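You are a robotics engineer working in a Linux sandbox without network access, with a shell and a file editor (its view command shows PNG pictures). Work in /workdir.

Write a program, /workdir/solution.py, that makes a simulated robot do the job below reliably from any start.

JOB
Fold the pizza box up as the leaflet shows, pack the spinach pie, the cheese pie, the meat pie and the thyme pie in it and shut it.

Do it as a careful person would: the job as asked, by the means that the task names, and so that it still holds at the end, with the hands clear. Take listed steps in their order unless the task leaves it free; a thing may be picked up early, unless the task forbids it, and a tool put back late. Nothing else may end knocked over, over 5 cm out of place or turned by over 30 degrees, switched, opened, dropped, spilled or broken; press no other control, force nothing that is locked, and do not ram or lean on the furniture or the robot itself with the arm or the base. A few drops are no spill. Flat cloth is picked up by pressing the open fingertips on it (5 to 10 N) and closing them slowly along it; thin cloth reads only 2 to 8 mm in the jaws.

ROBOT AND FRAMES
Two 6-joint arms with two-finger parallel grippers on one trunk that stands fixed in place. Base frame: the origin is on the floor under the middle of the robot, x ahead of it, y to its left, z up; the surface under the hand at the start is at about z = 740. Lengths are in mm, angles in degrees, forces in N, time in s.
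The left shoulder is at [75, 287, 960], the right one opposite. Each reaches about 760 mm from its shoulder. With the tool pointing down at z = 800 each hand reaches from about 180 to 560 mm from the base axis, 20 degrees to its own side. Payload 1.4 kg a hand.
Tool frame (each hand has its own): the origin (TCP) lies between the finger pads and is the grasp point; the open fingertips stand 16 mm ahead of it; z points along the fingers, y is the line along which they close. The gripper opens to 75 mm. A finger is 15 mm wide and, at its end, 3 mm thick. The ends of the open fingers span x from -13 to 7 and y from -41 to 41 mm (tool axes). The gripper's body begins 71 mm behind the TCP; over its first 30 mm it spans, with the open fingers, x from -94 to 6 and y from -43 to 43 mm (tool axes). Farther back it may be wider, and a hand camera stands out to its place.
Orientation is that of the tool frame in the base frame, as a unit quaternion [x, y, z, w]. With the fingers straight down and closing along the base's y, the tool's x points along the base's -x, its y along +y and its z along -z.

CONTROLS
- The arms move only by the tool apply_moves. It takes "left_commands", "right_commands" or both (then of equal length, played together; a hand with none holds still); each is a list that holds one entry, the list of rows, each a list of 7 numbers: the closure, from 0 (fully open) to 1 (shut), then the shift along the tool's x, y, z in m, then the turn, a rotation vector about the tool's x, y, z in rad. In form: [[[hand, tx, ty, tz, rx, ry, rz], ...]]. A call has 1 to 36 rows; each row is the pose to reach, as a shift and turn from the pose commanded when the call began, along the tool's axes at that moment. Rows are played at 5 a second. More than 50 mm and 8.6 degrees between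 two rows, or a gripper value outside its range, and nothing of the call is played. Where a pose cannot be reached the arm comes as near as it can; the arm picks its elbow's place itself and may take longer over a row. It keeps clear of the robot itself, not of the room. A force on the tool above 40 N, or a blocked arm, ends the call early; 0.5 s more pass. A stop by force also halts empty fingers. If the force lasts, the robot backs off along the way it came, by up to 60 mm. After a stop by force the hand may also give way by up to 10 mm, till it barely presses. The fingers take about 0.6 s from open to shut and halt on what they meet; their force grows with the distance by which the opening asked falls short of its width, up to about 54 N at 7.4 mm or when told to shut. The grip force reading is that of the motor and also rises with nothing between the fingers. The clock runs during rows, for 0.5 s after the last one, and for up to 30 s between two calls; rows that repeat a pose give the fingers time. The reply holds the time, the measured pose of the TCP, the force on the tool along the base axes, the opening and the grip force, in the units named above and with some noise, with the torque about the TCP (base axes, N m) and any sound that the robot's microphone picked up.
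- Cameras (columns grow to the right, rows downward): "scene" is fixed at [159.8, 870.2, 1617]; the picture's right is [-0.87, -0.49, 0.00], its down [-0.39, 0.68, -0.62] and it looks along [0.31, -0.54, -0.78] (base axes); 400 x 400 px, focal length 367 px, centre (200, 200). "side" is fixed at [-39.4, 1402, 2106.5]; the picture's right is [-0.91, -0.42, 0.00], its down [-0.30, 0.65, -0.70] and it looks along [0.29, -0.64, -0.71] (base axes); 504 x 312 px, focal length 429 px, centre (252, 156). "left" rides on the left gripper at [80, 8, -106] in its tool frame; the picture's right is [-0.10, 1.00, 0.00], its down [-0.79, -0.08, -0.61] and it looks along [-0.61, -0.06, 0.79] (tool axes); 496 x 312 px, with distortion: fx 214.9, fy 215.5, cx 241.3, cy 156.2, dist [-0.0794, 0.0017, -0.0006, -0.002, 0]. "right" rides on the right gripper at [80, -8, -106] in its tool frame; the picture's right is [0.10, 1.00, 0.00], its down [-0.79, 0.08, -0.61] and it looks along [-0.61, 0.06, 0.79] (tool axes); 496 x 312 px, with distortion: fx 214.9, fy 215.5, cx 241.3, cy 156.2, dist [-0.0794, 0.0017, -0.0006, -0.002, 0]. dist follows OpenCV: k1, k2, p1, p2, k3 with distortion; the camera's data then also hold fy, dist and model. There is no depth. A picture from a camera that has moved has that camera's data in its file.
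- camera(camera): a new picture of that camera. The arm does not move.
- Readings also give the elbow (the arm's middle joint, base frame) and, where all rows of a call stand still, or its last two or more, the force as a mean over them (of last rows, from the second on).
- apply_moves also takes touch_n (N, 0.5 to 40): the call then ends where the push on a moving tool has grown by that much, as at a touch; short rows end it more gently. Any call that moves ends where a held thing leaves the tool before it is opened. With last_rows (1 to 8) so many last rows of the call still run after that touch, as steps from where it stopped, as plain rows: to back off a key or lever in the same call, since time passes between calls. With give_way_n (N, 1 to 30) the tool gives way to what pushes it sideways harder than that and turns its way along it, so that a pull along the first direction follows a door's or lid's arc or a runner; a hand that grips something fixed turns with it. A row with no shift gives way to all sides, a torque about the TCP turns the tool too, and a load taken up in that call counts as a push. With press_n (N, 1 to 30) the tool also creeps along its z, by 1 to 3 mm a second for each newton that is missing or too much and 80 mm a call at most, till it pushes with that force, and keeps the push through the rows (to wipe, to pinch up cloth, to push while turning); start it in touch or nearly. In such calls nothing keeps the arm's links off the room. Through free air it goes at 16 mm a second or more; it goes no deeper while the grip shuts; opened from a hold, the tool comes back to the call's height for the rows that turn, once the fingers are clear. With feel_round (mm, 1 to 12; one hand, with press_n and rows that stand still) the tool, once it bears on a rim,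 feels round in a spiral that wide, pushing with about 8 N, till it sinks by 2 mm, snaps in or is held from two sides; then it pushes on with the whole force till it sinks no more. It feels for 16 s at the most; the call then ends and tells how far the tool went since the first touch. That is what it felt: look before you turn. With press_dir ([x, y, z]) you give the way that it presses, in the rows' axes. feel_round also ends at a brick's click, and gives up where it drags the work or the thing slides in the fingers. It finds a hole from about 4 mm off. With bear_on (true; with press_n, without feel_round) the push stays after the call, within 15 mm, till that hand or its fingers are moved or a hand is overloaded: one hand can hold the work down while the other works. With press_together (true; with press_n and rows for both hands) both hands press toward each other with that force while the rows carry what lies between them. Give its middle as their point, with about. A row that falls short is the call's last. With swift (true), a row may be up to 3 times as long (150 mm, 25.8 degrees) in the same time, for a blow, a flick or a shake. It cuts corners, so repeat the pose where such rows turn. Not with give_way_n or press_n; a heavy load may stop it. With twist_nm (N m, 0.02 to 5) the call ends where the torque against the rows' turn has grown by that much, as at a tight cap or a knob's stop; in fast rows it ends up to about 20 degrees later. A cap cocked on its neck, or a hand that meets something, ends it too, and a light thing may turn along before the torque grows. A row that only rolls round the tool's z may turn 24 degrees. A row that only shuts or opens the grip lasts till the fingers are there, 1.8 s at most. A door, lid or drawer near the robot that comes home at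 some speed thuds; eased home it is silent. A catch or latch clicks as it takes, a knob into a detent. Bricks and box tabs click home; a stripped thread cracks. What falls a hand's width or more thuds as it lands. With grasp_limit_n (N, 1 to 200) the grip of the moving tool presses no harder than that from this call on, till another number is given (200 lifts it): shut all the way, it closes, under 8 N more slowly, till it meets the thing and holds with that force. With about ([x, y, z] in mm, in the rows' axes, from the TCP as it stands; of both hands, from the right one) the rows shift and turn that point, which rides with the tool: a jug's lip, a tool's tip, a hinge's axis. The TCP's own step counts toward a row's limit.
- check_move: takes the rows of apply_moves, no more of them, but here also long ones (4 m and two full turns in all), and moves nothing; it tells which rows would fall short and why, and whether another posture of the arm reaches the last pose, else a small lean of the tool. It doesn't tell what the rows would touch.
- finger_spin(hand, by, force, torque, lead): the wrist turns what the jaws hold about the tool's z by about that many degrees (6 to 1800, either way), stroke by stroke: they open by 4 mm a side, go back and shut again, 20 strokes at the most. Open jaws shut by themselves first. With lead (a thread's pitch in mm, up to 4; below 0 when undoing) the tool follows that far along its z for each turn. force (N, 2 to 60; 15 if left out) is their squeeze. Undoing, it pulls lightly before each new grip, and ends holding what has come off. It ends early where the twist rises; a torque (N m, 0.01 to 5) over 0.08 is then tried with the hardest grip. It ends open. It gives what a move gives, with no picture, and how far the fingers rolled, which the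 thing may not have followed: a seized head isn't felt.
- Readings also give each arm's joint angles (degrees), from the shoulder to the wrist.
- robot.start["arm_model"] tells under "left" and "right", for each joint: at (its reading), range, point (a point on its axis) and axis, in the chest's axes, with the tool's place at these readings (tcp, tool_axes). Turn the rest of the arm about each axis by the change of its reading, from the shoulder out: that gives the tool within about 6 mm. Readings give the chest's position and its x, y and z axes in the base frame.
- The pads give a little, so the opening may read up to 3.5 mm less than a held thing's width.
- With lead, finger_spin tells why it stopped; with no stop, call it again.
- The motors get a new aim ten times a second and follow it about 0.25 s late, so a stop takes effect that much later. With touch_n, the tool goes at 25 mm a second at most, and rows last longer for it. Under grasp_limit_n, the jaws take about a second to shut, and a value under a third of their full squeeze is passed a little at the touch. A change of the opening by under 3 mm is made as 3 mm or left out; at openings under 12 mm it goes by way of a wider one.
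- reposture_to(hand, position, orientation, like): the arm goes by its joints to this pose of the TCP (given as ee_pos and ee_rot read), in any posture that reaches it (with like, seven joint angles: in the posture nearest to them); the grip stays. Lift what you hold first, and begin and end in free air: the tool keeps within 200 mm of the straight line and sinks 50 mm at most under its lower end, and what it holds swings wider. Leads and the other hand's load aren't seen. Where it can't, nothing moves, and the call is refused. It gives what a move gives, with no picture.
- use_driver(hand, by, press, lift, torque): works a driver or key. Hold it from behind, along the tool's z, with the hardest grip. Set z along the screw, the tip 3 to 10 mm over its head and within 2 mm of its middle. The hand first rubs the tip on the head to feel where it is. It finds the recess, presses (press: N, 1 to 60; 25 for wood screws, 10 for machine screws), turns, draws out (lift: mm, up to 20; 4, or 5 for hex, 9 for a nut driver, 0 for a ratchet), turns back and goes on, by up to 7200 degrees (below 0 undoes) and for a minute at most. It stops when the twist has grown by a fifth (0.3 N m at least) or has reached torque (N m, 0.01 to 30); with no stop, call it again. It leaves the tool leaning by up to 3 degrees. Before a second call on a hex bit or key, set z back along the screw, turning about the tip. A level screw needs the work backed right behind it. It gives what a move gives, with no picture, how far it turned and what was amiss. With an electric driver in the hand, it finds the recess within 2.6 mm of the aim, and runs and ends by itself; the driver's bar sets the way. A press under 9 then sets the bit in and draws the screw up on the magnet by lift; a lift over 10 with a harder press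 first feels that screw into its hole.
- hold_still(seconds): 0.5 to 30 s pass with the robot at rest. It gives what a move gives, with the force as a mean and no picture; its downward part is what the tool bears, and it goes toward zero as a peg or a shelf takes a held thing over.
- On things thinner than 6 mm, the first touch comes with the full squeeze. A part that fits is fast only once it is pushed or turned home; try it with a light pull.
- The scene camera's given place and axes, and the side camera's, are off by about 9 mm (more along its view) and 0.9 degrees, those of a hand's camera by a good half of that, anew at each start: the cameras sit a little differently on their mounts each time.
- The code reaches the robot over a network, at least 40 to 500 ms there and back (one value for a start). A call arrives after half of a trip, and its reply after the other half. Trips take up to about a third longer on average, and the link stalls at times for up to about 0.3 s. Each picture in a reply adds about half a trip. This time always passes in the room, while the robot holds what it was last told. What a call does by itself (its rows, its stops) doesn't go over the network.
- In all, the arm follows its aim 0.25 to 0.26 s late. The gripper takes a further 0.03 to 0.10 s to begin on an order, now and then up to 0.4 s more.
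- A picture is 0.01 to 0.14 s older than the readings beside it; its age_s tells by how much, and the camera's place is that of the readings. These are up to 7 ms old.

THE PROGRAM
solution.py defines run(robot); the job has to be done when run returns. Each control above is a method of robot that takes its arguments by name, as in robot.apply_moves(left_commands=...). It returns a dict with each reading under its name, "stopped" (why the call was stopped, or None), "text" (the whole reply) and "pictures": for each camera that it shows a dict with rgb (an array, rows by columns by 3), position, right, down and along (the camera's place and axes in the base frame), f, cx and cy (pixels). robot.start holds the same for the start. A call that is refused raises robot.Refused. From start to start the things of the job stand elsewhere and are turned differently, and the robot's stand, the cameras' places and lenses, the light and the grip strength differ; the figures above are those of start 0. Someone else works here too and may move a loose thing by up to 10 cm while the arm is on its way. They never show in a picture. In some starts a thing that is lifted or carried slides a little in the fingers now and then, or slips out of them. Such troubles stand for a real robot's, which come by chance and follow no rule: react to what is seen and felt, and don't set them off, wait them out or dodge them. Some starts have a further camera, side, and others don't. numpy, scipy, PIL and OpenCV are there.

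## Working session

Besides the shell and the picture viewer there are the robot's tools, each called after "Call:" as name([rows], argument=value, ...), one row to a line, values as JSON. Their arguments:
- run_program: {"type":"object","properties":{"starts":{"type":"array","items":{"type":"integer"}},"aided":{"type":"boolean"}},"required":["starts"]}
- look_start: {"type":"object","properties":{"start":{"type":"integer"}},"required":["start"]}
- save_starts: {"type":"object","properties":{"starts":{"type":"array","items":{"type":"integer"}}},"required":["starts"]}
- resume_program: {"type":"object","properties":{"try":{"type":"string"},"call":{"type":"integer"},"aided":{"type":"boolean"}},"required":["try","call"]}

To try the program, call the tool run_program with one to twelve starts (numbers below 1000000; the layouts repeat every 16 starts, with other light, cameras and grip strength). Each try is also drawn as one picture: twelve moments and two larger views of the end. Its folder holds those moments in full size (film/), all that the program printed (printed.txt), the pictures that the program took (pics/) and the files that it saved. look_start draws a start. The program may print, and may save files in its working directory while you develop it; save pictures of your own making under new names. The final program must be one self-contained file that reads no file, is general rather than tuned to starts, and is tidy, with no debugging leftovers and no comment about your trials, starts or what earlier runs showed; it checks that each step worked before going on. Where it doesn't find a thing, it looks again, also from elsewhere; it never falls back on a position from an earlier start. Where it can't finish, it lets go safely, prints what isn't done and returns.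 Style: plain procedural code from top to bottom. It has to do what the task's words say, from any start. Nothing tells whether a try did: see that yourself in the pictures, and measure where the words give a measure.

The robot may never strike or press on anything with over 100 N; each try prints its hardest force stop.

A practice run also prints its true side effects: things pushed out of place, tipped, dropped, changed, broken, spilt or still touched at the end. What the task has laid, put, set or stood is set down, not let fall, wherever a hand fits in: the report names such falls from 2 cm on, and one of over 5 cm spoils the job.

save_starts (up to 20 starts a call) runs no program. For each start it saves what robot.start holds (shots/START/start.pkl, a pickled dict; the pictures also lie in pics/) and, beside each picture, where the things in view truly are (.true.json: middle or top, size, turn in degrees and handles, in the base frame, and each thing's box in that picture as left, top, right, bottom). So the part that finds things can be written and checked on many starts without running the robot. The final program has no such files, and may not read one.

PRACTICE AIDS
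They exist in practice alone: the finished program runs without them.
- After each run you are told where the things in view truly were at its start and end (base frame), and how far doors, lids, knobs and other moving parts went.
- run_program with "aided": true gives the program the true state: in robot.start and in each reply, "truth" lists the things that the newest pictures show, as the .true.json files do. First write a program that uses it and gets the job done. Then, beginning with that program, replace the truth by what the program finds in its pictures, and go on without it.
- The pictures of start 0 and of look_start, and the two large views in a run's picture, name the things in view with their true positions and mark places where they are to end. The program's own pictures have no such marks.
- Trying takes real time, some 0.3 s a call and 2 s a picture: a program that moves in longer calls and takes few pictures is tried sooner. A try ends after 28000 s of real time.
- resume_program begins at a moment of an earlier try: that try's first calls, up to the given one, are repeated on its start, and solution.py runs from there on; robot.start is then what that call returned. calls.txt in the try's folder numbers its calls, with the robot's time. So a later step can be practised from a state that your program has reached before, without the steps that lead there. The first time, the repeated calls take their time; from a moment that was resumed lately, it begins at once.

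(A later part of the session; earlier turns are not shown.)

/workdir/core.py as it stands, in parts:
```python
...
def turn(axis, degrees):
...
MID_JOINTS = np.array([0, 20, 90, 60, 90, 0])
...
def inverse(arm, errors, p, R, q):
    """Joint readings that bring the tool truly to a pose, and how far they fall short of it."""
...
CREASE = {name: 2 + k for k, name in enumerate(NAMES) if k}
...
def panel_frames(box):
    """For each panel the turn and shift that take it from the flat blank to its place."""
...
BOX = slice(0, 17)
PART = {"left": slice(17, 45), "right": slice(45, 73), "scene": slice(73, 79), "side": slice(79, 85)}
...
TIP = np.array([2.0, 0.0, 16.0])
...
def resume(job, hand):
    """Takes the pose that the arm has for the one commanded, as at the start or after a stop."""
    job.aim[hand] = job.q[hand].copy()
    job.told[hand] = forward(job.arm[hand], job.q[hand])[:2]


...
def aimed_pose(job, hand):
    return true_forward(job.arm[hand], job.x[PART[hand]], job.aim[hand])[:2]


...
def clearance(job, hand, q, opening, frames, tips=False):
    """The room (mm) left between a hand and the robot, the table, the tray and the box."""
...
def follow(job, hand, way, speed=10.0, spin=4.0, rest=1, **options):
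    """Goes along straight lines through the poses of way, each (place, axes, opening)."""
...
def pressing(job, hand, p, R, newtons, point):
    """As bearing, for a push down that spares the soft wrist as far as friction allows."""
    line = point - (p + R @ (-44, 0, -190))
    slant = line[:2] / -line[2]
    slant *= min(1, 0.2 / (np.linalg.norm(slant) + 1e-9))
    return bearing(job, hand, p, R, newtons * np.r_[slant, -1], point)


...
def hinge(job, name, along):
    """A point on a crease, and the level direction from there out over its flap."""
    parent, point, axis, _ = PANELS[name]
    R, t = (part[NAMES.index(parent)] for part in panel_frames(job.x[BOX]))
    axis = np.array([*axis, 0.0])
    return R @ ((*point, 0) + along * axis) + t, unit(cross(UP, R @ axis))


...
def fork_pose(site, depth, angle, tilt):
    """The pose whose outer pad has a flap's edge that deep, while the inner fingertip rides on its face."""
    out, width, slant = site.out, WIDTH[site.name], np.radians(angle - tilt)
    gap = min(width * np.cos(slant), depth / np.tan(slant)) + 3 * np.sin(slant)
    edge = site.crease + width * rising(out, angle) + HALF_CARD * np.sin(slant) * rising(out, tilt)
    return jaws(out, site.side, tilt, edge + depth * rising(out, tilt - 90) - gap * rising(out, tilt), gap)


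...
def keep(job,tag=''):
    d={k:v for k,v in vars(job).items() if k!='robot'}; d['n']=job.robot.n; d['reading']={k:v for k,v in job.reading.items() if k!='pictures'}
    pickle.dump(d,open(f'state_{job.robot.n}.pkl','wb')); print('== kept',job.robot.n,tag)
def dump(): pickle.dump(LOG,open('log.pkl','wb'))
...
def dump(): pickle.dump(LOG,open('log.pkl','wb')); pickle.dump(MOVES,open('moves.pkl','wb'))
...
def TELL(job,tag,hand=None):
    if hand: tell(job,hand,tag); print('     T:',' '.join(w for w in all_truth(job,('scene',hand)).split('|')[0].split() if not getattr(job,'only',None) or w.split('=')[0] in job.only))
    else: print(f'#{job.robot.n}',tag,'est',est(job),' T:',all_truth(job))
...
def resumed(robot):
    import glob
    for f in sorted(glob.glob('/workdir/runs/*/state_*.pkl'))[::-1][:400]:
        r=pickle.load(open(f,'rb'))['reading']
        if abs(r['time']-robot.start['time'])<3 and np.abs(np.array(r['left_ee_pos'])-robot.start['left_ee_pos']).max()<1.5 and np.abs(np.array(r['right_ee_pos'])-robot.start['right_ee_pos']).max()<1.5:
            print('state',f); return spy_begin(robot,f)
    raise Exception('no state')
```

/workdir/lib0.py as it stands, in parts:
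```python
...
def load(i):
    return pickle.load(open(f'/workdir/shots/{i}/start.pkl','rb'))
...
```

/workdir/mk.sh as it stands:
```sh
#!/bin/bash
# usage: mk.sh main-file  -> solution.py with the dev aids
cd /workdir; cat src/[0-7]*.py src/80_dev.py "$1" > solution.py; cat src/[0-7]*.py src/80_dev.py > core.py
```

```bash
cd /workdir && ls runs | tail -12; ls runs/042*; cat runs/042*/printed.txt | cut -c1-260 | tail -50
```

```text
033_start10
034_start10
035_start10
036_start10
036_start4
037_start10
037_start12
038_start10
039_start10
040_start10
041_start10
042_start10
calls.txt
film
film.png
log.pkl
moves.pkl
pics
printed.txt
solution.py
state_324.pkl
state_333.pkl
state_384.pkl
state_406.pkl
state /workdir/runs/037_start10/state_303.pkl
#322 shift ('near side', 40, 1) goal [385. 120.   6.] est [387.3 121.    6.3] fs=89 ns=72 ffe=85 nfe=85 fbe=85 nbe=85 back=1 lid=-1  T: ns=72.4 nbe=84.7 fs=86.7 fbe=84.7 nfe=84.8 ffe=85.3 | [387.0, 118.0, 742.0] 6.0 tilt 0
== kept 324 shifted
#331 clamp tips [-96.1  39.1  29.9] [-94.1  39.1  29.9] lag [ 1.7 -0.9  1.9] [-0.2 -0.9  0.2] F [-0.9  0.3  0.2] op 2.0 57.7
     T: ns=90.8 fs=86.5 ffe=85.2
== kept 333 held
#344 tipped tips [-99.6  43.7  40.6] [-97.6  43.7  40.6] lag [ 0.   0.7 -1.4] [ 0.9 -0.1 -0.3] F [ 0.5 -1.1 -0.6] op 2.0 57.6
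     T: ns=90.1 ffe=85.2 fs=86.5
ns=90.1 nbe=84.7 back=2.3 nfe=84.8 ffe=85.2 fbe=84.6 fs=86.5 | [386.0, 119.0, 753.0] 5.0 tilt 4
#354 under (22, -1, 0) tips [ -23.2 -204.6    4.2] [ -23.2 -204.6    4.2] lag [-2.5 -1.2 -3.1] [0.2 0.5 0.2] F [-0.2 -0.7 -0.6] op 0.0 29.8
     T: inner=1.6 ns=91.5 top=2.0 front=4.6 ffe=85.2 fs=86.5
#358 plan [ -22.  -154.6   79.7] 0 tips [ -24.4 -156.4   77.8] [ -24.4 -156.4   77.8] lag [-2.7 -8.6 -6.8] [-1.6  0.8 -0.3] F [-0.  -2.3 -1.1] op 0.0 30.6
     T: inner=7.6 ns=91.4 top=8.7 front=46.9 ffe=85.2 fs=86.5
#362 plan [ -22.  -101.6   85.5] 56 tips [ -22.1 -143.8   54.8] [ -22.2 -101.6   91.7] lag [-0.8 -5.1  1.7] [-0.3  0.2 -0.2] F [-1.  -2.   0.5] op 56.0 0.1
     T: inner=5.6 ns=91.5 top=6.4 front=84.9 ffe=88.9 fs=85.8
#366 plan [-22.  -70.6  67.5] 56 tips [ -21.3 -110.7   38. ] [-21.5 -68.5  75. ] lag [ 4.3  4.1 20. ] [ 3.1 -0.4  0.3] F [-1.  -2.1  5. ] op 56.2 1.0
     T: top=44.8 inner=12.7 ns=91.5 front=90.5 ffe=92.2 fs=85.7
   #370 stopped in row 12 (right hand): the held thing left the tool; the commanded pose is now the measured one []
   #372 stopped in row 5 (right hand): the held thing left the tool; the commanded pose is now the measured one []
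   #374 stopped in row 1 (right hand): the held thing left the tool; the commanded pose is now the measured one []
   #376 stopped in row 1 (right hand): the held thing left the tool; the commanded pose is now the measured one []
#378 plan [-22.  -73.6  10.5] 30 tips [-19.8 -98.7  24.8] [-19.8 -69.1  25.7] lag [ 1.7 -2.6 21.9] [0.5 0.1 0.2] F [-1.  -2.1  6. ] op 29.6 2.4
     T: inner=45.7 top=98.2 front=90.5 ns=91.4 ffe=90.0 fs=90.4
#382 plan [-22.  -92.6  10.5] 10 tips [-19.2 -97.8  24.6] [-19.3 -83.4  25.2] lag [ 1.4  1.4 13.3] [1.3 0.2 0.4] F [ 0.2 -1.7  5.5] op 14.4 34.5
     T: inner=92.1 front=89.0 top=77.2 ns=91.4 ffe=89.5 fs=88.8
== kept 384 down
#386 shut tips [-19.6 -97.8  24.8] [-19.7 -89.2  25.1] lag [ 1.  -1.3 13.3] [0.4 0.  0.5] F [ 1.4 -0.6  6.1] op 8.6 57.6
     T: inner=110.1 front=90.0 top=70.0 ns=91.4 ffe=89.6 fs=88.3
#390 open tips [ -16.  -105.1   20.6] [-16.1 -71.5  22.1] lag [ 3.4  5.  -3.6] [ 0.9 -0.9 -0.2] F [0.6 0.9 1.9] op 33.6 0.2
     T: inner=82.3 front=87.8 top=69.9 ns=91.3 ffe=89.4 fs=88.3
#404 end est [388.6 122.9   6.1] fs=88 ns=78 ffe=85 nfe=87 fbe=85 nbe=85 front=51 top=53 inner=55 back=1 lid=-1  T: inner=55.2 ns=77.7 fs=87.1 top=53.1 nfe=87.4 front=50.7 ffe=85.4 nbe=84.6 fbe=84.5 | [390.0, 121.0, 742.0] 6.0 tilt 0
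== kept 406 front
```

```bash
cd /workdir && cat > e21.py <<'EOF'
def run(robot):
    job=resumed(robot); x0=job.x0; hold=job.hold; h='right'
    try:
        p,R=aimed_pose(job,h)
        follow(job,h,[(p,R,0)],rest=5); TELL(job,'shut',h)
        follow(job,h,[(p,R,0)],rest=7,grasp_limit_n=22,sliding=True); TELL(job,'22 N',h)
        resume(job,h); p,R=aimed_pose(job,h)
        follow(job,h,[(*pressing(job,h,p,R,28,p+R@TIP),0)],rest=5,speed=4,sliding=True); TELL(job,'push',h)
        resume(job,h); p,R=aimed_pose(job,h)
        follow(job,h,[(p,R,0)],rest=7,grasp_limit_n=12,sliding=True); TELL(job,'12 N',h)
        follow(job,h,[(*pressing(job,h,p,R,20,p+R@TIP),0)],rest=5,speed=4,sliding=True); TELL(job,'push',h)
        resume(job,h); p,R=aimed_pose(job,h)
        follow(job,h,[(p,R,34)],rest=3); TELL(job,'open',h)
        keep(job,'opened')
    except Failed as e: print("FAILED",e,[(f.name,f.lineno) for f in traceback.extract_tb(e.__traceback__)])
    finally: dump()
import traceback,sys
EOF
./mk.sh e21.py; sed -n 380,388p runs/042_start10/calls.txt | cut -c1-200
```

```text
380 447.0 s camera
381 447.3 s check_move
382 449.9 s apply_moves
383 450.1 s camera
384 450.4 s camera
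385 450.9 s check_move
386 453.3 s apply_moves
387 453.6 s camera
388 453.9 s camera
```

Call:
resume_program(try="042_start10", call=384, aided=true)

```text
start 10: the program ran to its end; ended at 474 s after 24 calls; force stops 0; side effects: pie box is still touched; pie box left side is still touched; picture: runs/043_start10/film.png
truly, at the start (base frame, mm): pizza box middle [417.0, 198.0, 741.0], turned 7.0 degrees; spinach pie middle [574.0, -129.0, 754.0], turned -25.0 degrees; pizza box inside top [416.0, 199.0, 743.0], turned 7.0 degrees; cheese pie middle [683.0, -93.0, 753.0], turned 147.0 degrees; meat pie middle [640.0, -171.0, 753.0], turned -34.0 degrees; thyme pie middle [615.0, -55.0, 753.0], turned -21.0 degrees; pizza box left side middle [294.0, 183.0, 741.0], turned to 0.0 degrees (shut 90.0, open 0.0); pizza box left front ear middle [310.0, 56.0, 741.0], turned to -0.0 degrees (shut 90.0, open 0.0); pizza box front wall middle [432.0, 70.0, 741.0], turned to -0.0 degrees (shut 90.0, open 0.0); pizza box wall top middle [436.0, 41.0, 741.0], turned to -0.0 degrees (shut 90.0, open 0.0); pizza box left back ear middle [279.0, 309.0, 741.0], turned to 0.0 degrees (shut 90.0, open 0.0); pizza box back wall middle [401.0, 325.0, 741.0], turned to -0.0 degrees (shut 90.0, open 0.0); pizza box inner wall middle [439.0, 12.0, 741.0], turned to 0.0 degrees (shut 90.0, open 0.0); pizza box right side middle [539.0, 213.0, 741.0], turned to 0.0 degrees (shut 90.0, open 0.0); red tin middle [460.0, -680.0, 760.0], turned -96.0 degrees; pizza box right front ear middle [554.0, 86.0, 741.0], turned to -0.0 degrees (shut 90.0, open 0.0)
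truly, at the end (base frame, mm): pizza box middle [389.0, 122.0, 742.0], turned 5.0 degrees; spinach pie middle [574.0, -129.0, 754.0], turned -25.0 degrees; pizza box inside top [389.0, 123.0, 743.0], turned 5.0 degrees; cheese pie middle [683.0, -93.0, 753.0], turned 147.0 degrees; meat pie middle [640.0, -171.0, 753.0], turned -34.0 degrees; thyme pie middle [615.0, -55.0, 753.0], turned -21.0 degrees; pizza box front wall middle [398.0, 20.0, 768.0], turned to 89.5 degrees (shut 90.0, open 0.0); pizza box inner wall middle [398.0, 27.0, 769.0], turned to 98.0 degrees (shut 90.0, open 0.0); pizza box left side middle [294.0, 113.0, 768.0], turned to 91.3 degrees (shut 90.0, open 0.0); pizza box wall top middle [398.0, 23.0, 795.0], turned to 81.1 degrees (shut 90.0, open 0.0); pizza box left front ear middle [332.0, 17.0, 767.0], turned to 89.6 degrees (shut 90.0, open 0.0); pizza box left back ear middle [313.0, 216.0, 768.0], turned to 84.6 degrees (shut 90.0, open 0.0); pizza box right front ear middle [466.0, 30.0, 769.0], turned to 89.6 degrees (shut 90.0, open 0.0); pizza box back wall middle [377.0, 249.0, 742.0], turned to -0.3 degrees (shut 90.0, open 0.0); pizza box right side middle [486.0, 131.0, 768.0], turned to 88.8 degrees (shut 90.0, open 0.0); pizza box right back ear middle [447.0, 229.0, 769.0], turned to 84.4 degrees (shut 90.0, open 0.0)
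truly, parts that move: pizza box left side turns from 90 (shut) to 0 (open) degrees: 0 at the start, 0 to 91.5 on the way, 91.3 at the end; pizza box left front ear turns from 90 (shut) to 0 (open) degrees: -0 at the start, -0 to 90.1 on the way, 89.6 at the end; pizza box front wall turns from 90 (shut) to 0 (open) degrees: -0 at the start, -0 to 90.5 on the way, 89.5 at the end; pizza box wall top turns from 90 (shut) to 0 (open) degrees: -0 at the start, -0.3 to 98.2 on the way, 81.1 at the end; pizza box left back ear turns from 90 (shut) to 0 (open) degrees: 0 at the start, 0 to 84.8 on the way, 84.6 at the end; pizza box back wall turns from 90 (shut) to 0 (open) degrees: -0 at the start, -0.4 to 2.3 on the way, -0.3 at the end; pizza box inner wall turns from 90 (shut) to 0 (open) degrees: 0 at the start, 0 to 110.2 on the way, 98 at the end; pizza box right side turns from 90 (shut) to 0 (open) degrees: 0 at the start, 0 to 90.4 on the way, 88.8 at the end
state /workdir/runs/042_start10/state_384.pkl
#386 shut tips [-19.6 -97.7  24.8] [-19.7 -89.1  25.1] lag [ 1.  -1.2 13.3] [0.4 0.  0.5] F [ 1.5 -0.5  6.1] op 8.6 57.7
     T: inner=110.1 front=90.0 top=70.0 ns=91.4 ffe=89.6 fs=88.3
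#390 22 N tips [-19.6 -97.9  24.6] [-19.7 -89.1  24.9] lag [ 1.  -1.3 13.1] [ 0.3 -0.   0.4] F [1.3 0.5 4.6] op 8.8 24.9
     T: inner=110.0 front=90.0 top=70.1 ns=91.4 ffe=89.6 fs=88.3
   #394 None ['heard: click, click']
#394 push tips [ -25.5 -101.4    7.3] [-25.6 -92.2   7.3] lag [51.4 35.7 61.3] [ 8.  -9.8 -0.6] F [ 3.8  0.3 26.6] op 9.2 23.6
     T: front=89.7 inner=100.1 top=80.3 ns=91.3 ffe=89.6 fs=88.7
#398 12 N tips [ -27.7 -101.8   -0.3] [-27.7 -92.6  -0.4] lag [-2.  -0.3 -7.7] [-0.2  0.6 -0.3] F [ 4.2  0.1 24.2] op 9.2 12.3
     T: front=89.6 inner=99.1 ns=91.3 top=81.3 ffe=89.6 fs=88.8
   #402 stopped in row 11 (right hand): the arm was blocked; the commanded pose is now the measured one []
#402 push tips [-24.8 -99.2   3. ] [-24.8 -90.2   3.2] lag [0. 0. 0.] [0. 0. 0.] F [2.2 1.1 2.9] op 9.0 11.4
     T: front=89.6 inner=99.1 ns=91.3 top=81.3 ffe=89.6 fs=88.8
#406 open tips [ -24.8 -116.7    3.5] [-24.7 -82.7   3.8] lag [ 0.1 -4.7  0.6] [-0.8  0.1 -0.3] F [ 1.2 -0.1  2.7] op 34.0 0.1
     T: front=89.5 inner=98.0 ns=91.3 top=81.1 ffe=89.6 fs=88.8
== kept 408 opened
```

```bash
cd /workdir
grep -h -i -E "wing|nw |fw |flap" runs/02[5-9]*/printed.txt runs/03[0-4]*/printed.txt | cut -c1-220 | head -60; cat e18.py
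```

```text
near wing S24 N26 sl0.3 u0 2.8: -1.8/1/-22/21/5/7 -1.0/2/-12/12/21/22 10.9/0/-12/-17/0/17 25.7/0/-13/-43/44/12 rest 0
far wing S20 N26 sl0.15 u0 7.1: -2.5/0/-28/24/9/10 -2.9/0/-29/23/16/24 10.3/22/-33/22/17/26 24.7/6/-30/-43/0/28 rest 6
flap S20 N22 sl0.3 u0 5.2: -2.6/0/-24/21/6/10 -2.6/0/-23/20/17/20 9.9/19/-25/18/16/21 29.5/34/-10/-3/16/18 rest 15
near wing S24 N26 sl0.3 u0 4.3: -2.1/0/-26/25/5/8 -1.9/0/-24/23/20/20 12.2/8/-20/14/4/16 25.0/5/-18/-43/6/11 rest 5
far wing S20 N26 sl0.15 u0 7.1: -2.5/0/-27/24/7/10 -3.0/0/-27/23/16/24 10.9/22/-30/21/16/24 25.7/18/-22/-43/42/24 rest 18
flap S20 N22 sl0.3 u0 5.5: -2.4/0/-23/21/8/12 -2.4/0/-23/20/17/20 10.0/20/-25/19/16/20 29.9/35/-7/-3/15/16 rest 18
  #359 nw pinch tilt 38/38 ui -2 op 41.6/17 F -4,18 x0.13 true 41 -> est 14 true 19
  #390 nw pinch tilt 37/38 ui -2 op 38.8/16 F -4,17 x0.11 true 61 -> est 26 true 32
  #419 nw stand tilt 29/30 ui -15 op 2.0/58 F 2,1 x0.00 true 118 -> est 58 true 66
  #444 nw crease 150 last 27.6 inset 48 tilt 34/32 ui -39 op 25.8/0 F 2,15 x0.02 true 139 -> est 93 true 82
  #475 fw pinch tilt 19/17 ui -9 op 41.6/17 F 1,22 x-0.06 true 24 -> est 11 true 10
  #508 fw pinch tilt 45/45 ui -5 op 40.2/16 F -7,15 x-0.03 true 60 -> est 33 true 30
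  #537 fw stand tilt 30/30 ui -11 op 2.0/58 F -1,4 x0.00 true 120 -> est 69 true 68
  #562 fw crease 150 last 28.9 inset 51 tilt 38/32 ui -34 op 27.2/1 F 3,17 x-0.06 true 100 -> est 80 true 77
  #589 fw crease 150 last 28.7 inset 50 tilt 36/32 ui -36 op 26.8/0 F 6,12 x-0.17 true 105 -> est 81 true 80
  #616 fw crease 150 last 28.9 inset 51 tilt 36/32 ui -38 op 27.4/1 F 6,11 x-0.16 true 105 -> est 83 true 82
  #643 fw crease 150 last 28.9 inset 51 tilt 35/32 ui -40 op 27.8/0 F 5,12 x-0.20 true 106 -> est 85 true 83
  #676 flap pinch tilt 19/17 ui -2 op 41.6/16 F 5,21 x-0.03 true 24 -> est 8 true 10
  #709 flap pinch tilt 29/30 ui -1 op 40.8/17 F 0,21 x-0.08 true 44 -> est 17 true 20
  #742 flap pinch tilt 29/30 ui -1 op 38.0/16 F -0,20 x-0.08 true 57 -> est 25 true 29
  #771 flap stand tilt 30/30 ui -12 op 2.0/58 F 1,2 x0.00 true 120 -> est 67 true 68
  #798 flap crease 150 last 29.1 inset 51 tilt 30/32 ui -51 op 27.2/0 F 7,20 x-0.15 true 148 -> est 87 true 87
  #247 nw pinch tilt 20/17 ui -1 op 41.8/16 F 1,22 x0.10 true 24 -> est 13 true 11
  #278 nw pinch tilt 30/30 ui -2 op 40.7/16 F -3,20 x0.12 true 45 -> est 22 true 21
  #305 nw stand tilt 29/30 ui -17 op 2.2/54 F 1,1 x0.00 true 119 -> est 69 true 67
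near wing no site 68.81477127018572
far wing no site 0.25393099224302196
  #334 flap pinch tilt 18/17 ui -10 op 47.9/10 F 4,23 x0.04 true 25 -> est 9 true 10
  #367 flap pinch tilt 44/45 ui -0 op 40.3/16 F -4,16 x0.05 true 58 -> est 27 true 30
  #396 flap stand tilt 30/30 ui -11 op 2.2/54 F 1,1 x0.00 true 120 -> est 66 true 67
  #423 flap crease 150 last 29.0 inset 51 tilt 29/32 ui -53 op 26.6/0 F 4,23 x0.03 true 151 -> est 90 true 88
FAILED left hand would fall short: row 3, 4, 5, 6 (row 3: the arm would meet the robot's body; short by 8.0 mm and 2.0 degrees; no clear posture reaches the last pose from here; it does with the tool turned by [0.0, 15.0
FAILED the far side does not stay up [('run', 1257), ('raise_flap', 965)]
FAILED the near side does not stay up [('run', 1300), ('raise_flap', 1001)]
FAILED the near side does not stay up [('run', 1300), ('raise_flap', 1001)]
def run(robot):
    job=spy_begin(robot); h='left'
    try:
        v=make_view(job,'scene',robot.start['pictures']['scene'])
        job.x[:3]=find_blank(job,v)[0]; job.x,job.P,c=fit_views(job,[v])
        calibrate(job,h,[(0,60,330,0,0),(0,200,300,50,0),(0,-60,300,-60,0),(-40,30,260,-90,10),(-40,30,260,90,10)])
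        dev_tray(job); x0=job.x[0]; job.x0=x0
        job.far_limit=placed(panel_frames(job.x[BOX]),EDGE_PANEL,EDGE_POINT)[:,0].max()+55
        order=['near side','far side']
        if x0<400: order.reverse()
        raise_flap(job,order[0],50); keep(job)
        shift_box(job,(395,230,2),x0-85)
        for name in order[::-1]: raise_flap(job,name,92); keep(job); shift_box(job,(400,230,2),x0-85)
        survey(job,200,90)
        calibrate(job,'right',[(0,-120,330,0,0),(0,-150,280,-60,0),(0,-120,280,50,10),(0,-60,260,-50,20)])
        keep(job,'walls')
        hold=hold_box(job,'right',[(-62,-195)],facing_from(job,'right',-62,-195),(34,25),16)
        for name in('near back ear','far back ear','far front ear','near front ear'):
            if name=='near front ear':
                survey(job,100,0)
                let_go(job,'right',hold); hold=hold_box(job,'right',[(62,-195)],facing_from(job,'right',62,-195),(34,25),16)
            fold_ear(job,name); observe(job,'left','scene'); cheat(job)
        let_go(job,'right',hold); view_from(job,'right',at(job,0,-330,0),330)
        survey(job,-120,0); TELL(job,'ears'); keep(job,'ears')
        raise_flap(job,'inner',11); keep(job,'inner')
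        shift_box(job,(385,120,6),x0-85); job.only=('front','top','inner','ns','fs')
        hold=hold_box(job,'left',[(0,45)],-90,(20,10),22); keep(job,'held')
        roll_front(job)
        view_from(job,'right',at(job,0,-330,0),330)
        let_go(job,'left',hold); survey(job,0,-90); TELL(job,'end'); keep(job,'front')
        if truth_of(job,'front')<80 and 'DRY' not in globals(): return
        for name in('flap','far wing','near wing'): raise_flap(job,name,91); keep(job,name)
        job.only=('back','lid','fw','nw','flap')
        hold=clamp_front(job); keep(job,'clamped')
        raise_back(job); observe(job,'left','scene'); TELL(job,'back'); cheat(job); job.hold=hold; keep(job,'back')
        shut_lid(job,hold)
    except Failed as e: print("FAILED",e,[(f.name,f.lineno) for f in traceback.extract_tb(e.__traceback__)])
    finally: dump()
import traceback,sys
```

```bash
cd /workdir && cat > t_scan.py <<'EOF'
from core import *
import pickle
job=SimpleNamespace(**pickle.load(open('runs/043_start10/state_408.pkl','rb')))
job.q['right']=np.array([-60,20,90,60,90,0.])
print(job.arm['left'].points, job.arm['left'].range)
def why(p,R,op):
    q,miss=inverse(job.arm['left'],job.x[PART['left']],p,R,MID_JOINTS*1.0)
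    if miss>1: return 'miss%.0f q=%s'%(miss,np.round(q))
    return 'q=%s clr %.0f'%(np.round(q),clearance(job,'left',q,op,panel_frames(job.x[BOX])))
for place in [(385,120,6),(385,40,6),(330,60,0),(300,60,0),(395,230,2),(395,300,-10)]:
    job.x[:3]=place; job.x[CREASE['near wing']]=70
    crease,out=hinge(job,'near wing',0)
    for tilt in (38,50,62):
      for swing in (-35,0,35):
        site=SimpleNamespace(name='near wing',crease=crease,out=out,side=1)
        res=[]
        for side in (1,-1):
            site.side=side
            p,R=fork_pose(site,22,90+tilt,tilt); tip=p+R@TIP; S=turn(R[:,1]*side,swing); res.append(why(tip+S@(p-tip),S@R,3))
        print(place,tilt,swing,res)
EOF
python3 t_scan.py | cut -c1-200
```

```text
[[  60.   300.2  919. ]
 [  78.6  292.9  959.9]
 [ 167.5  258.2 1206. ]
 [ 402.   166.5 1191.4]
 [ 438.8  152.2 1117.4]
 [ 402.1  166.9 1082.1]] [[-148.  173.]
 [ -88.  118.]
 [   2.  175.]
 [ -88.   88.]
 [   2.  178.]
 [-118.  118.]]
(385, 120, 6) 38 -35 ['q=[ -4.  48. 101.  72. 124.  97.] clr 11', 'q=[  9.  54. 105.  68. 114. -72.] clr -5']
(385, 120, 6) 38 0 ['q=[-22.  50.  95.  74. 100.  82.] clr 51', 'q=[ -8.  48. 100.  72.  91. -87.] clr 51']
(385, 120, 6) 38 35 ['q=[-38.  61.  88.  82.  77.  70.] clr -4', 'q=[ -25.   54.   91.   83.   68. -102.] clr 26']
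(385, 120, 6) 50 -35 ['q=[ -4.  61.  86.  86. 123.  96.] clr 12', 'q=[  8.  63.  93.  81. 113. -75.] clr -16']
(385, 120, 6) 50 0 ['miss12 q=[-21.  63.  79.  87. 101.  85.]', 'q=[ -8.  61.  85.  87.  91. -86.] clr 28']
(385, 120, 6) 50 35 ['miss38 q=[-37.  71.  75.  87.  80.  76.]', 'miss54 q=[-24.  66.  75.  87.  69. -97.]']
(385, 120, 6) 62 -35 ['miss90 q=[ -5.  75.  67.  87. 123.  96.]', 'miss33 q=[  8.  73.  81.  87. 112. -78.]']
(385, 120, 6) 62 0 ['miss136 q=[-20.  79.  53.  87. 102.  89.]', 'miss101 q=[ -8.  76.  63.  87.  91. -86.]']
(385, 120, 6) 62 35 ['miss140 q=[-35.  83.  53.  87.  81.  82.]', 'miss225 q=[-23.  84.  36.  87.  70. -93.]']
(385, 40, 6) 38 -35 ['q=[  9.  51.  98.  78. 115. 108.] clr 11', 'q=[ 22.  58.  97.  76. 105. -63.] clr -5']
(385, 40, 6) 38 0 ['q=[-10.  47. 103.  71.  92.  92.] clr 51', 'q=[  5.  48. 101.  71.  83. -76.] clr 51']
(385, 40, 6) 38 35 ['q=[-27.  55. 103.  71.  69.  77.] clr -4', 'q=[-13.  48. 102.  74.  59. -92.] clr 26']
(385, 40, 6) 50 -35 ['miss22 q=[  8.  63.  84.  87. 114. 105.]', 'miss2 q=[ 21.  67.  86.  87. 103. -68.]']
(385, 40, 6) 50 0 ['q=[-10.  60.  87.  85.  92.  93.] clr 29', 'q=[  4.  60.  86.  86.  82. -79.] clr 28']
(385, 40, 6) 50 35 ['q=[-26.  64.  92.  83.  71.  82.] clr -15', 'q=[-13.  60.  87.  87.  60. -90.] clr 14']
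(385, 40, 6) 62 -35 ['miss121 q=[  7.  76.  63.  87. 113. 102.]', 'miss74 q=[ 20.  77.  71.  87. 101. -73.]']
(385, 40, 6) 62 0 ['miss85 q=[-9. 74. 68. 87. 93. 94.]', 'miss93 q=[  4.  75.  66.  87.  81. -81.]']
(385, 40, 6) 62 35 ['miss41 q=[-25.  74.  80.  87.  72.  86.]', 'miss88 q=[-12.  74.  69.  87.  60. -88.]']
(330, 60, 0) 38 -35 ['q=[  6.  44. 111.  69. 120. 101.] clr 11', 'q=[ 21.  52. 112.  65. 110. -68.] clr -5']
(330, 60, 0) 38 0 ['q=[-14.  44. 108.  67.  98.  84.] clr 51', 'q=[  3.  43. 111.  67.  88. -83.] clr 51']
(330, 60, 0) 38 35 ['q=[-32.  55. 102.  73.  77.  70.] clr -4', 'q=[ -17.   47.  105.   75.   66. -100.] clr 26']
(330, 60, 0) 50 -35 ['q=[  6.  56.  97.  81. 120.  99.] clr 12', 'q=[ 20.  61. 101.  77. 108. -72.] clr -16']
(330, 60, 0) 50 0 ['q=[-13.  56.  94.  81.  99.  87.] clr 29', 'q=[  2.  56.  97.  80.  88. -84.] clr 29']
(330, 60, 0) 50 35 ['q=[-30.  64.  92.  84.  79.  76.] clr -16', 'q=[-16.  59.  92.  87.  67. -96.] clr 14']
(330, 60, 0) 62 -35 ['miss42 q=[  6.  69.  83.  87. 120.  98.]', 'miss6 q=[ 19.  70.  91.  87. 107. -76.]']
(330, 60, 0) 62 0 ['miss49 q=[-12.  70.  78.  87. 100.  90.]', 'miss39 q=[  2.  69.  82.  87.  88. -84.]']
(330, 60, 0) 62 35 ['miss46 q=[-29.  73.  80.  87.  81.  82.]', 'miss74 q=[-15.  71.  76.  87.  68. -92.]']
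(300, 60, 0) 38 -35 ['q=[  7.  41. 119.  64. 120. 101.] clr 11', 'q=[ 24.  49. 120.  61. 108. -66.] clr -5']
(300, 60, 0) 38 0 ['q=[-15.  40. 117.  63.  99.  83.] clr 51', 'q=[  3.  39. 119.  62.  88. -83.] clr 51']
(300, 60, 0) 38 35 ['q=[-35.  52. 110.  69.  79.  68.] clr -4', 'q=[ -19.   43.  114.   71.   68. -101.] clr 26']
(300, 60, 0) 50 -35 ['q=[  6.  53. 107.  76. 119. 100.] clr 12', 'q=[ 22.  58. 110.  72. 107. -71.] clr -16']
(300, 60, 0) 50 0 ['q=[-14.  52. 104.  76. 100.  86.] clr 29', 'q=[  3.  51. 106.  75.  88. -84.] clr 29']
(300, 60, 0) 50 35 ['q=[-33.  61. 100.  79.  81.  75.] clr -15', 'q=[-17.  55. 101.  81.  69. -97.] clr 14']
(300, 60, 0) 62 -35 ['miss5 q=[  6.  65.  94.  87. 119.  98.]', 'q=[ 21.  67. 100.  82. 105. -75.] clr -27']
(300, 60, 0) 62 0 ['miss9 q=[-13.  65.  90.  87. 101.  89.]', 'miss1 q=[  2.  64.  93.  87.  87. -84.]']
(300, 60, 0) 62 35 ['miss12 q=[-31.  70.  90.  87.  83.  81.]', 'miss31 q=[-16.  67.  89.  87.  69. -93.]']
(395, 230, 2) 38 -35 ['q=[-20.  52.  90.  65. 134.  75.] clr 11', 'q=[-10.  53. 103.  59. 129. -93.] clr -5']
(395, 230, 2) 38 0 ['miss2 q=[-34.  65.  64.  87. 109.  69.]', 'q=[ -22.   57.   81.   81.  102. -102.] clr 51']
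(395, 230, 2) 38 35 ['miss152 q=[-46.  95.   8.  87.  86.  62.]', 'miss166 q=[ -36.   76.   37.   87.   79. -112.]']
(395, 230, 2) 50 -35 ['q=[-19.  66.  71.  85. 137.  79.] clr 12', 'q=[ -9.  64.  89.  76. 130. -91.] clr -16']
(395, 230, 2) 50 0 ['miss189 q=[-32.  96.   3.  87. 112.  75.]', 'miss65 q=[-21.  71.  60.  87. 104. -98.]']
(395, 230, 2) 50 35 ['miss199 q=[-44.  94.   8.  87.  89.  70.]', 'miss253 q=[ -34.   74.   39.   87.   81. -105.]']
(395, 230, 2) 62 -35 ['miss145 q=[-18.  86.  36.  87. 138.  84.]', 'miss24 q=[ -9.  75.  75.  87. 131. -89.]']
(395, 230, 2) 62 0 ['miss257 q=[-30.  83.  28.  84. 115.  81.]', 'miss205 q=[-20.  93.  13.  87. 106. -94.]']
(395, 230, 2) 62 35 ['miss237 q=[-43.  96.   3.  87.  92.  77.]', 'miss256 q=[-33.  92.   3.  87.  83. -99.]']
(395, 300, -10) 38 -35 ['q=[-25.  59.  74.  56. 139.  50.] clr 11', 'miss14 q=[ -19.   55.   96.   45.  138. -117.]']
(395, 300, -10) 38 0 ['miss71 q=[-35.  88.  13.  87. 116.  56.]', 'miss35 q=[ -27.   72.   48.   87.  112. -116.]']
(395, 300, -10) 38 35 ['miss162 q=[-44.  94.   3.  87.  94.  55.]', 'miss191 q=[ -37.   88.    3.   87.   87. -117.]']
(395, 300, -10) 50 -35 ['q=[-23.  75.  50.  79. 145.  56.] clr 12', 'q=[ -18.   65.   81.   65.  143. -115.] clr -16']
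(395, 300, -10) 50 0 ['miss126 q=[-33.  92.   8.  87. 121.  64.]', 'miss168 q=[ -25.   86.   28.   87.  116. -110.]']
(395, 300, -10) 50 35 ['miss189 q=[-41.  94.   3.  87.  99.  63.]', 'miss228 q=[ -34.   75.   33.   78.   91. -113.]']
(395, 300, -10) 62 -35 ['miss128 q=[-22.  88.  28.  87. 150.  65.]', 'q=[ -17.   78.   64.   87.  146. -108.] clr -27']
(395, 300, -10) 62 0 ['miss170 q=[-31.  95.   5.  87. 126.  72.]', 'miss213 q=[ -23.   84.   28.   83.  119. -103.]']
(395, 300, -10) 62 35 ['miss217 q=[-39.  95.   3.  87. 103.  71.]', 'miss263 q=[ -33.   79.   28.   79.   92. -106.]']
```

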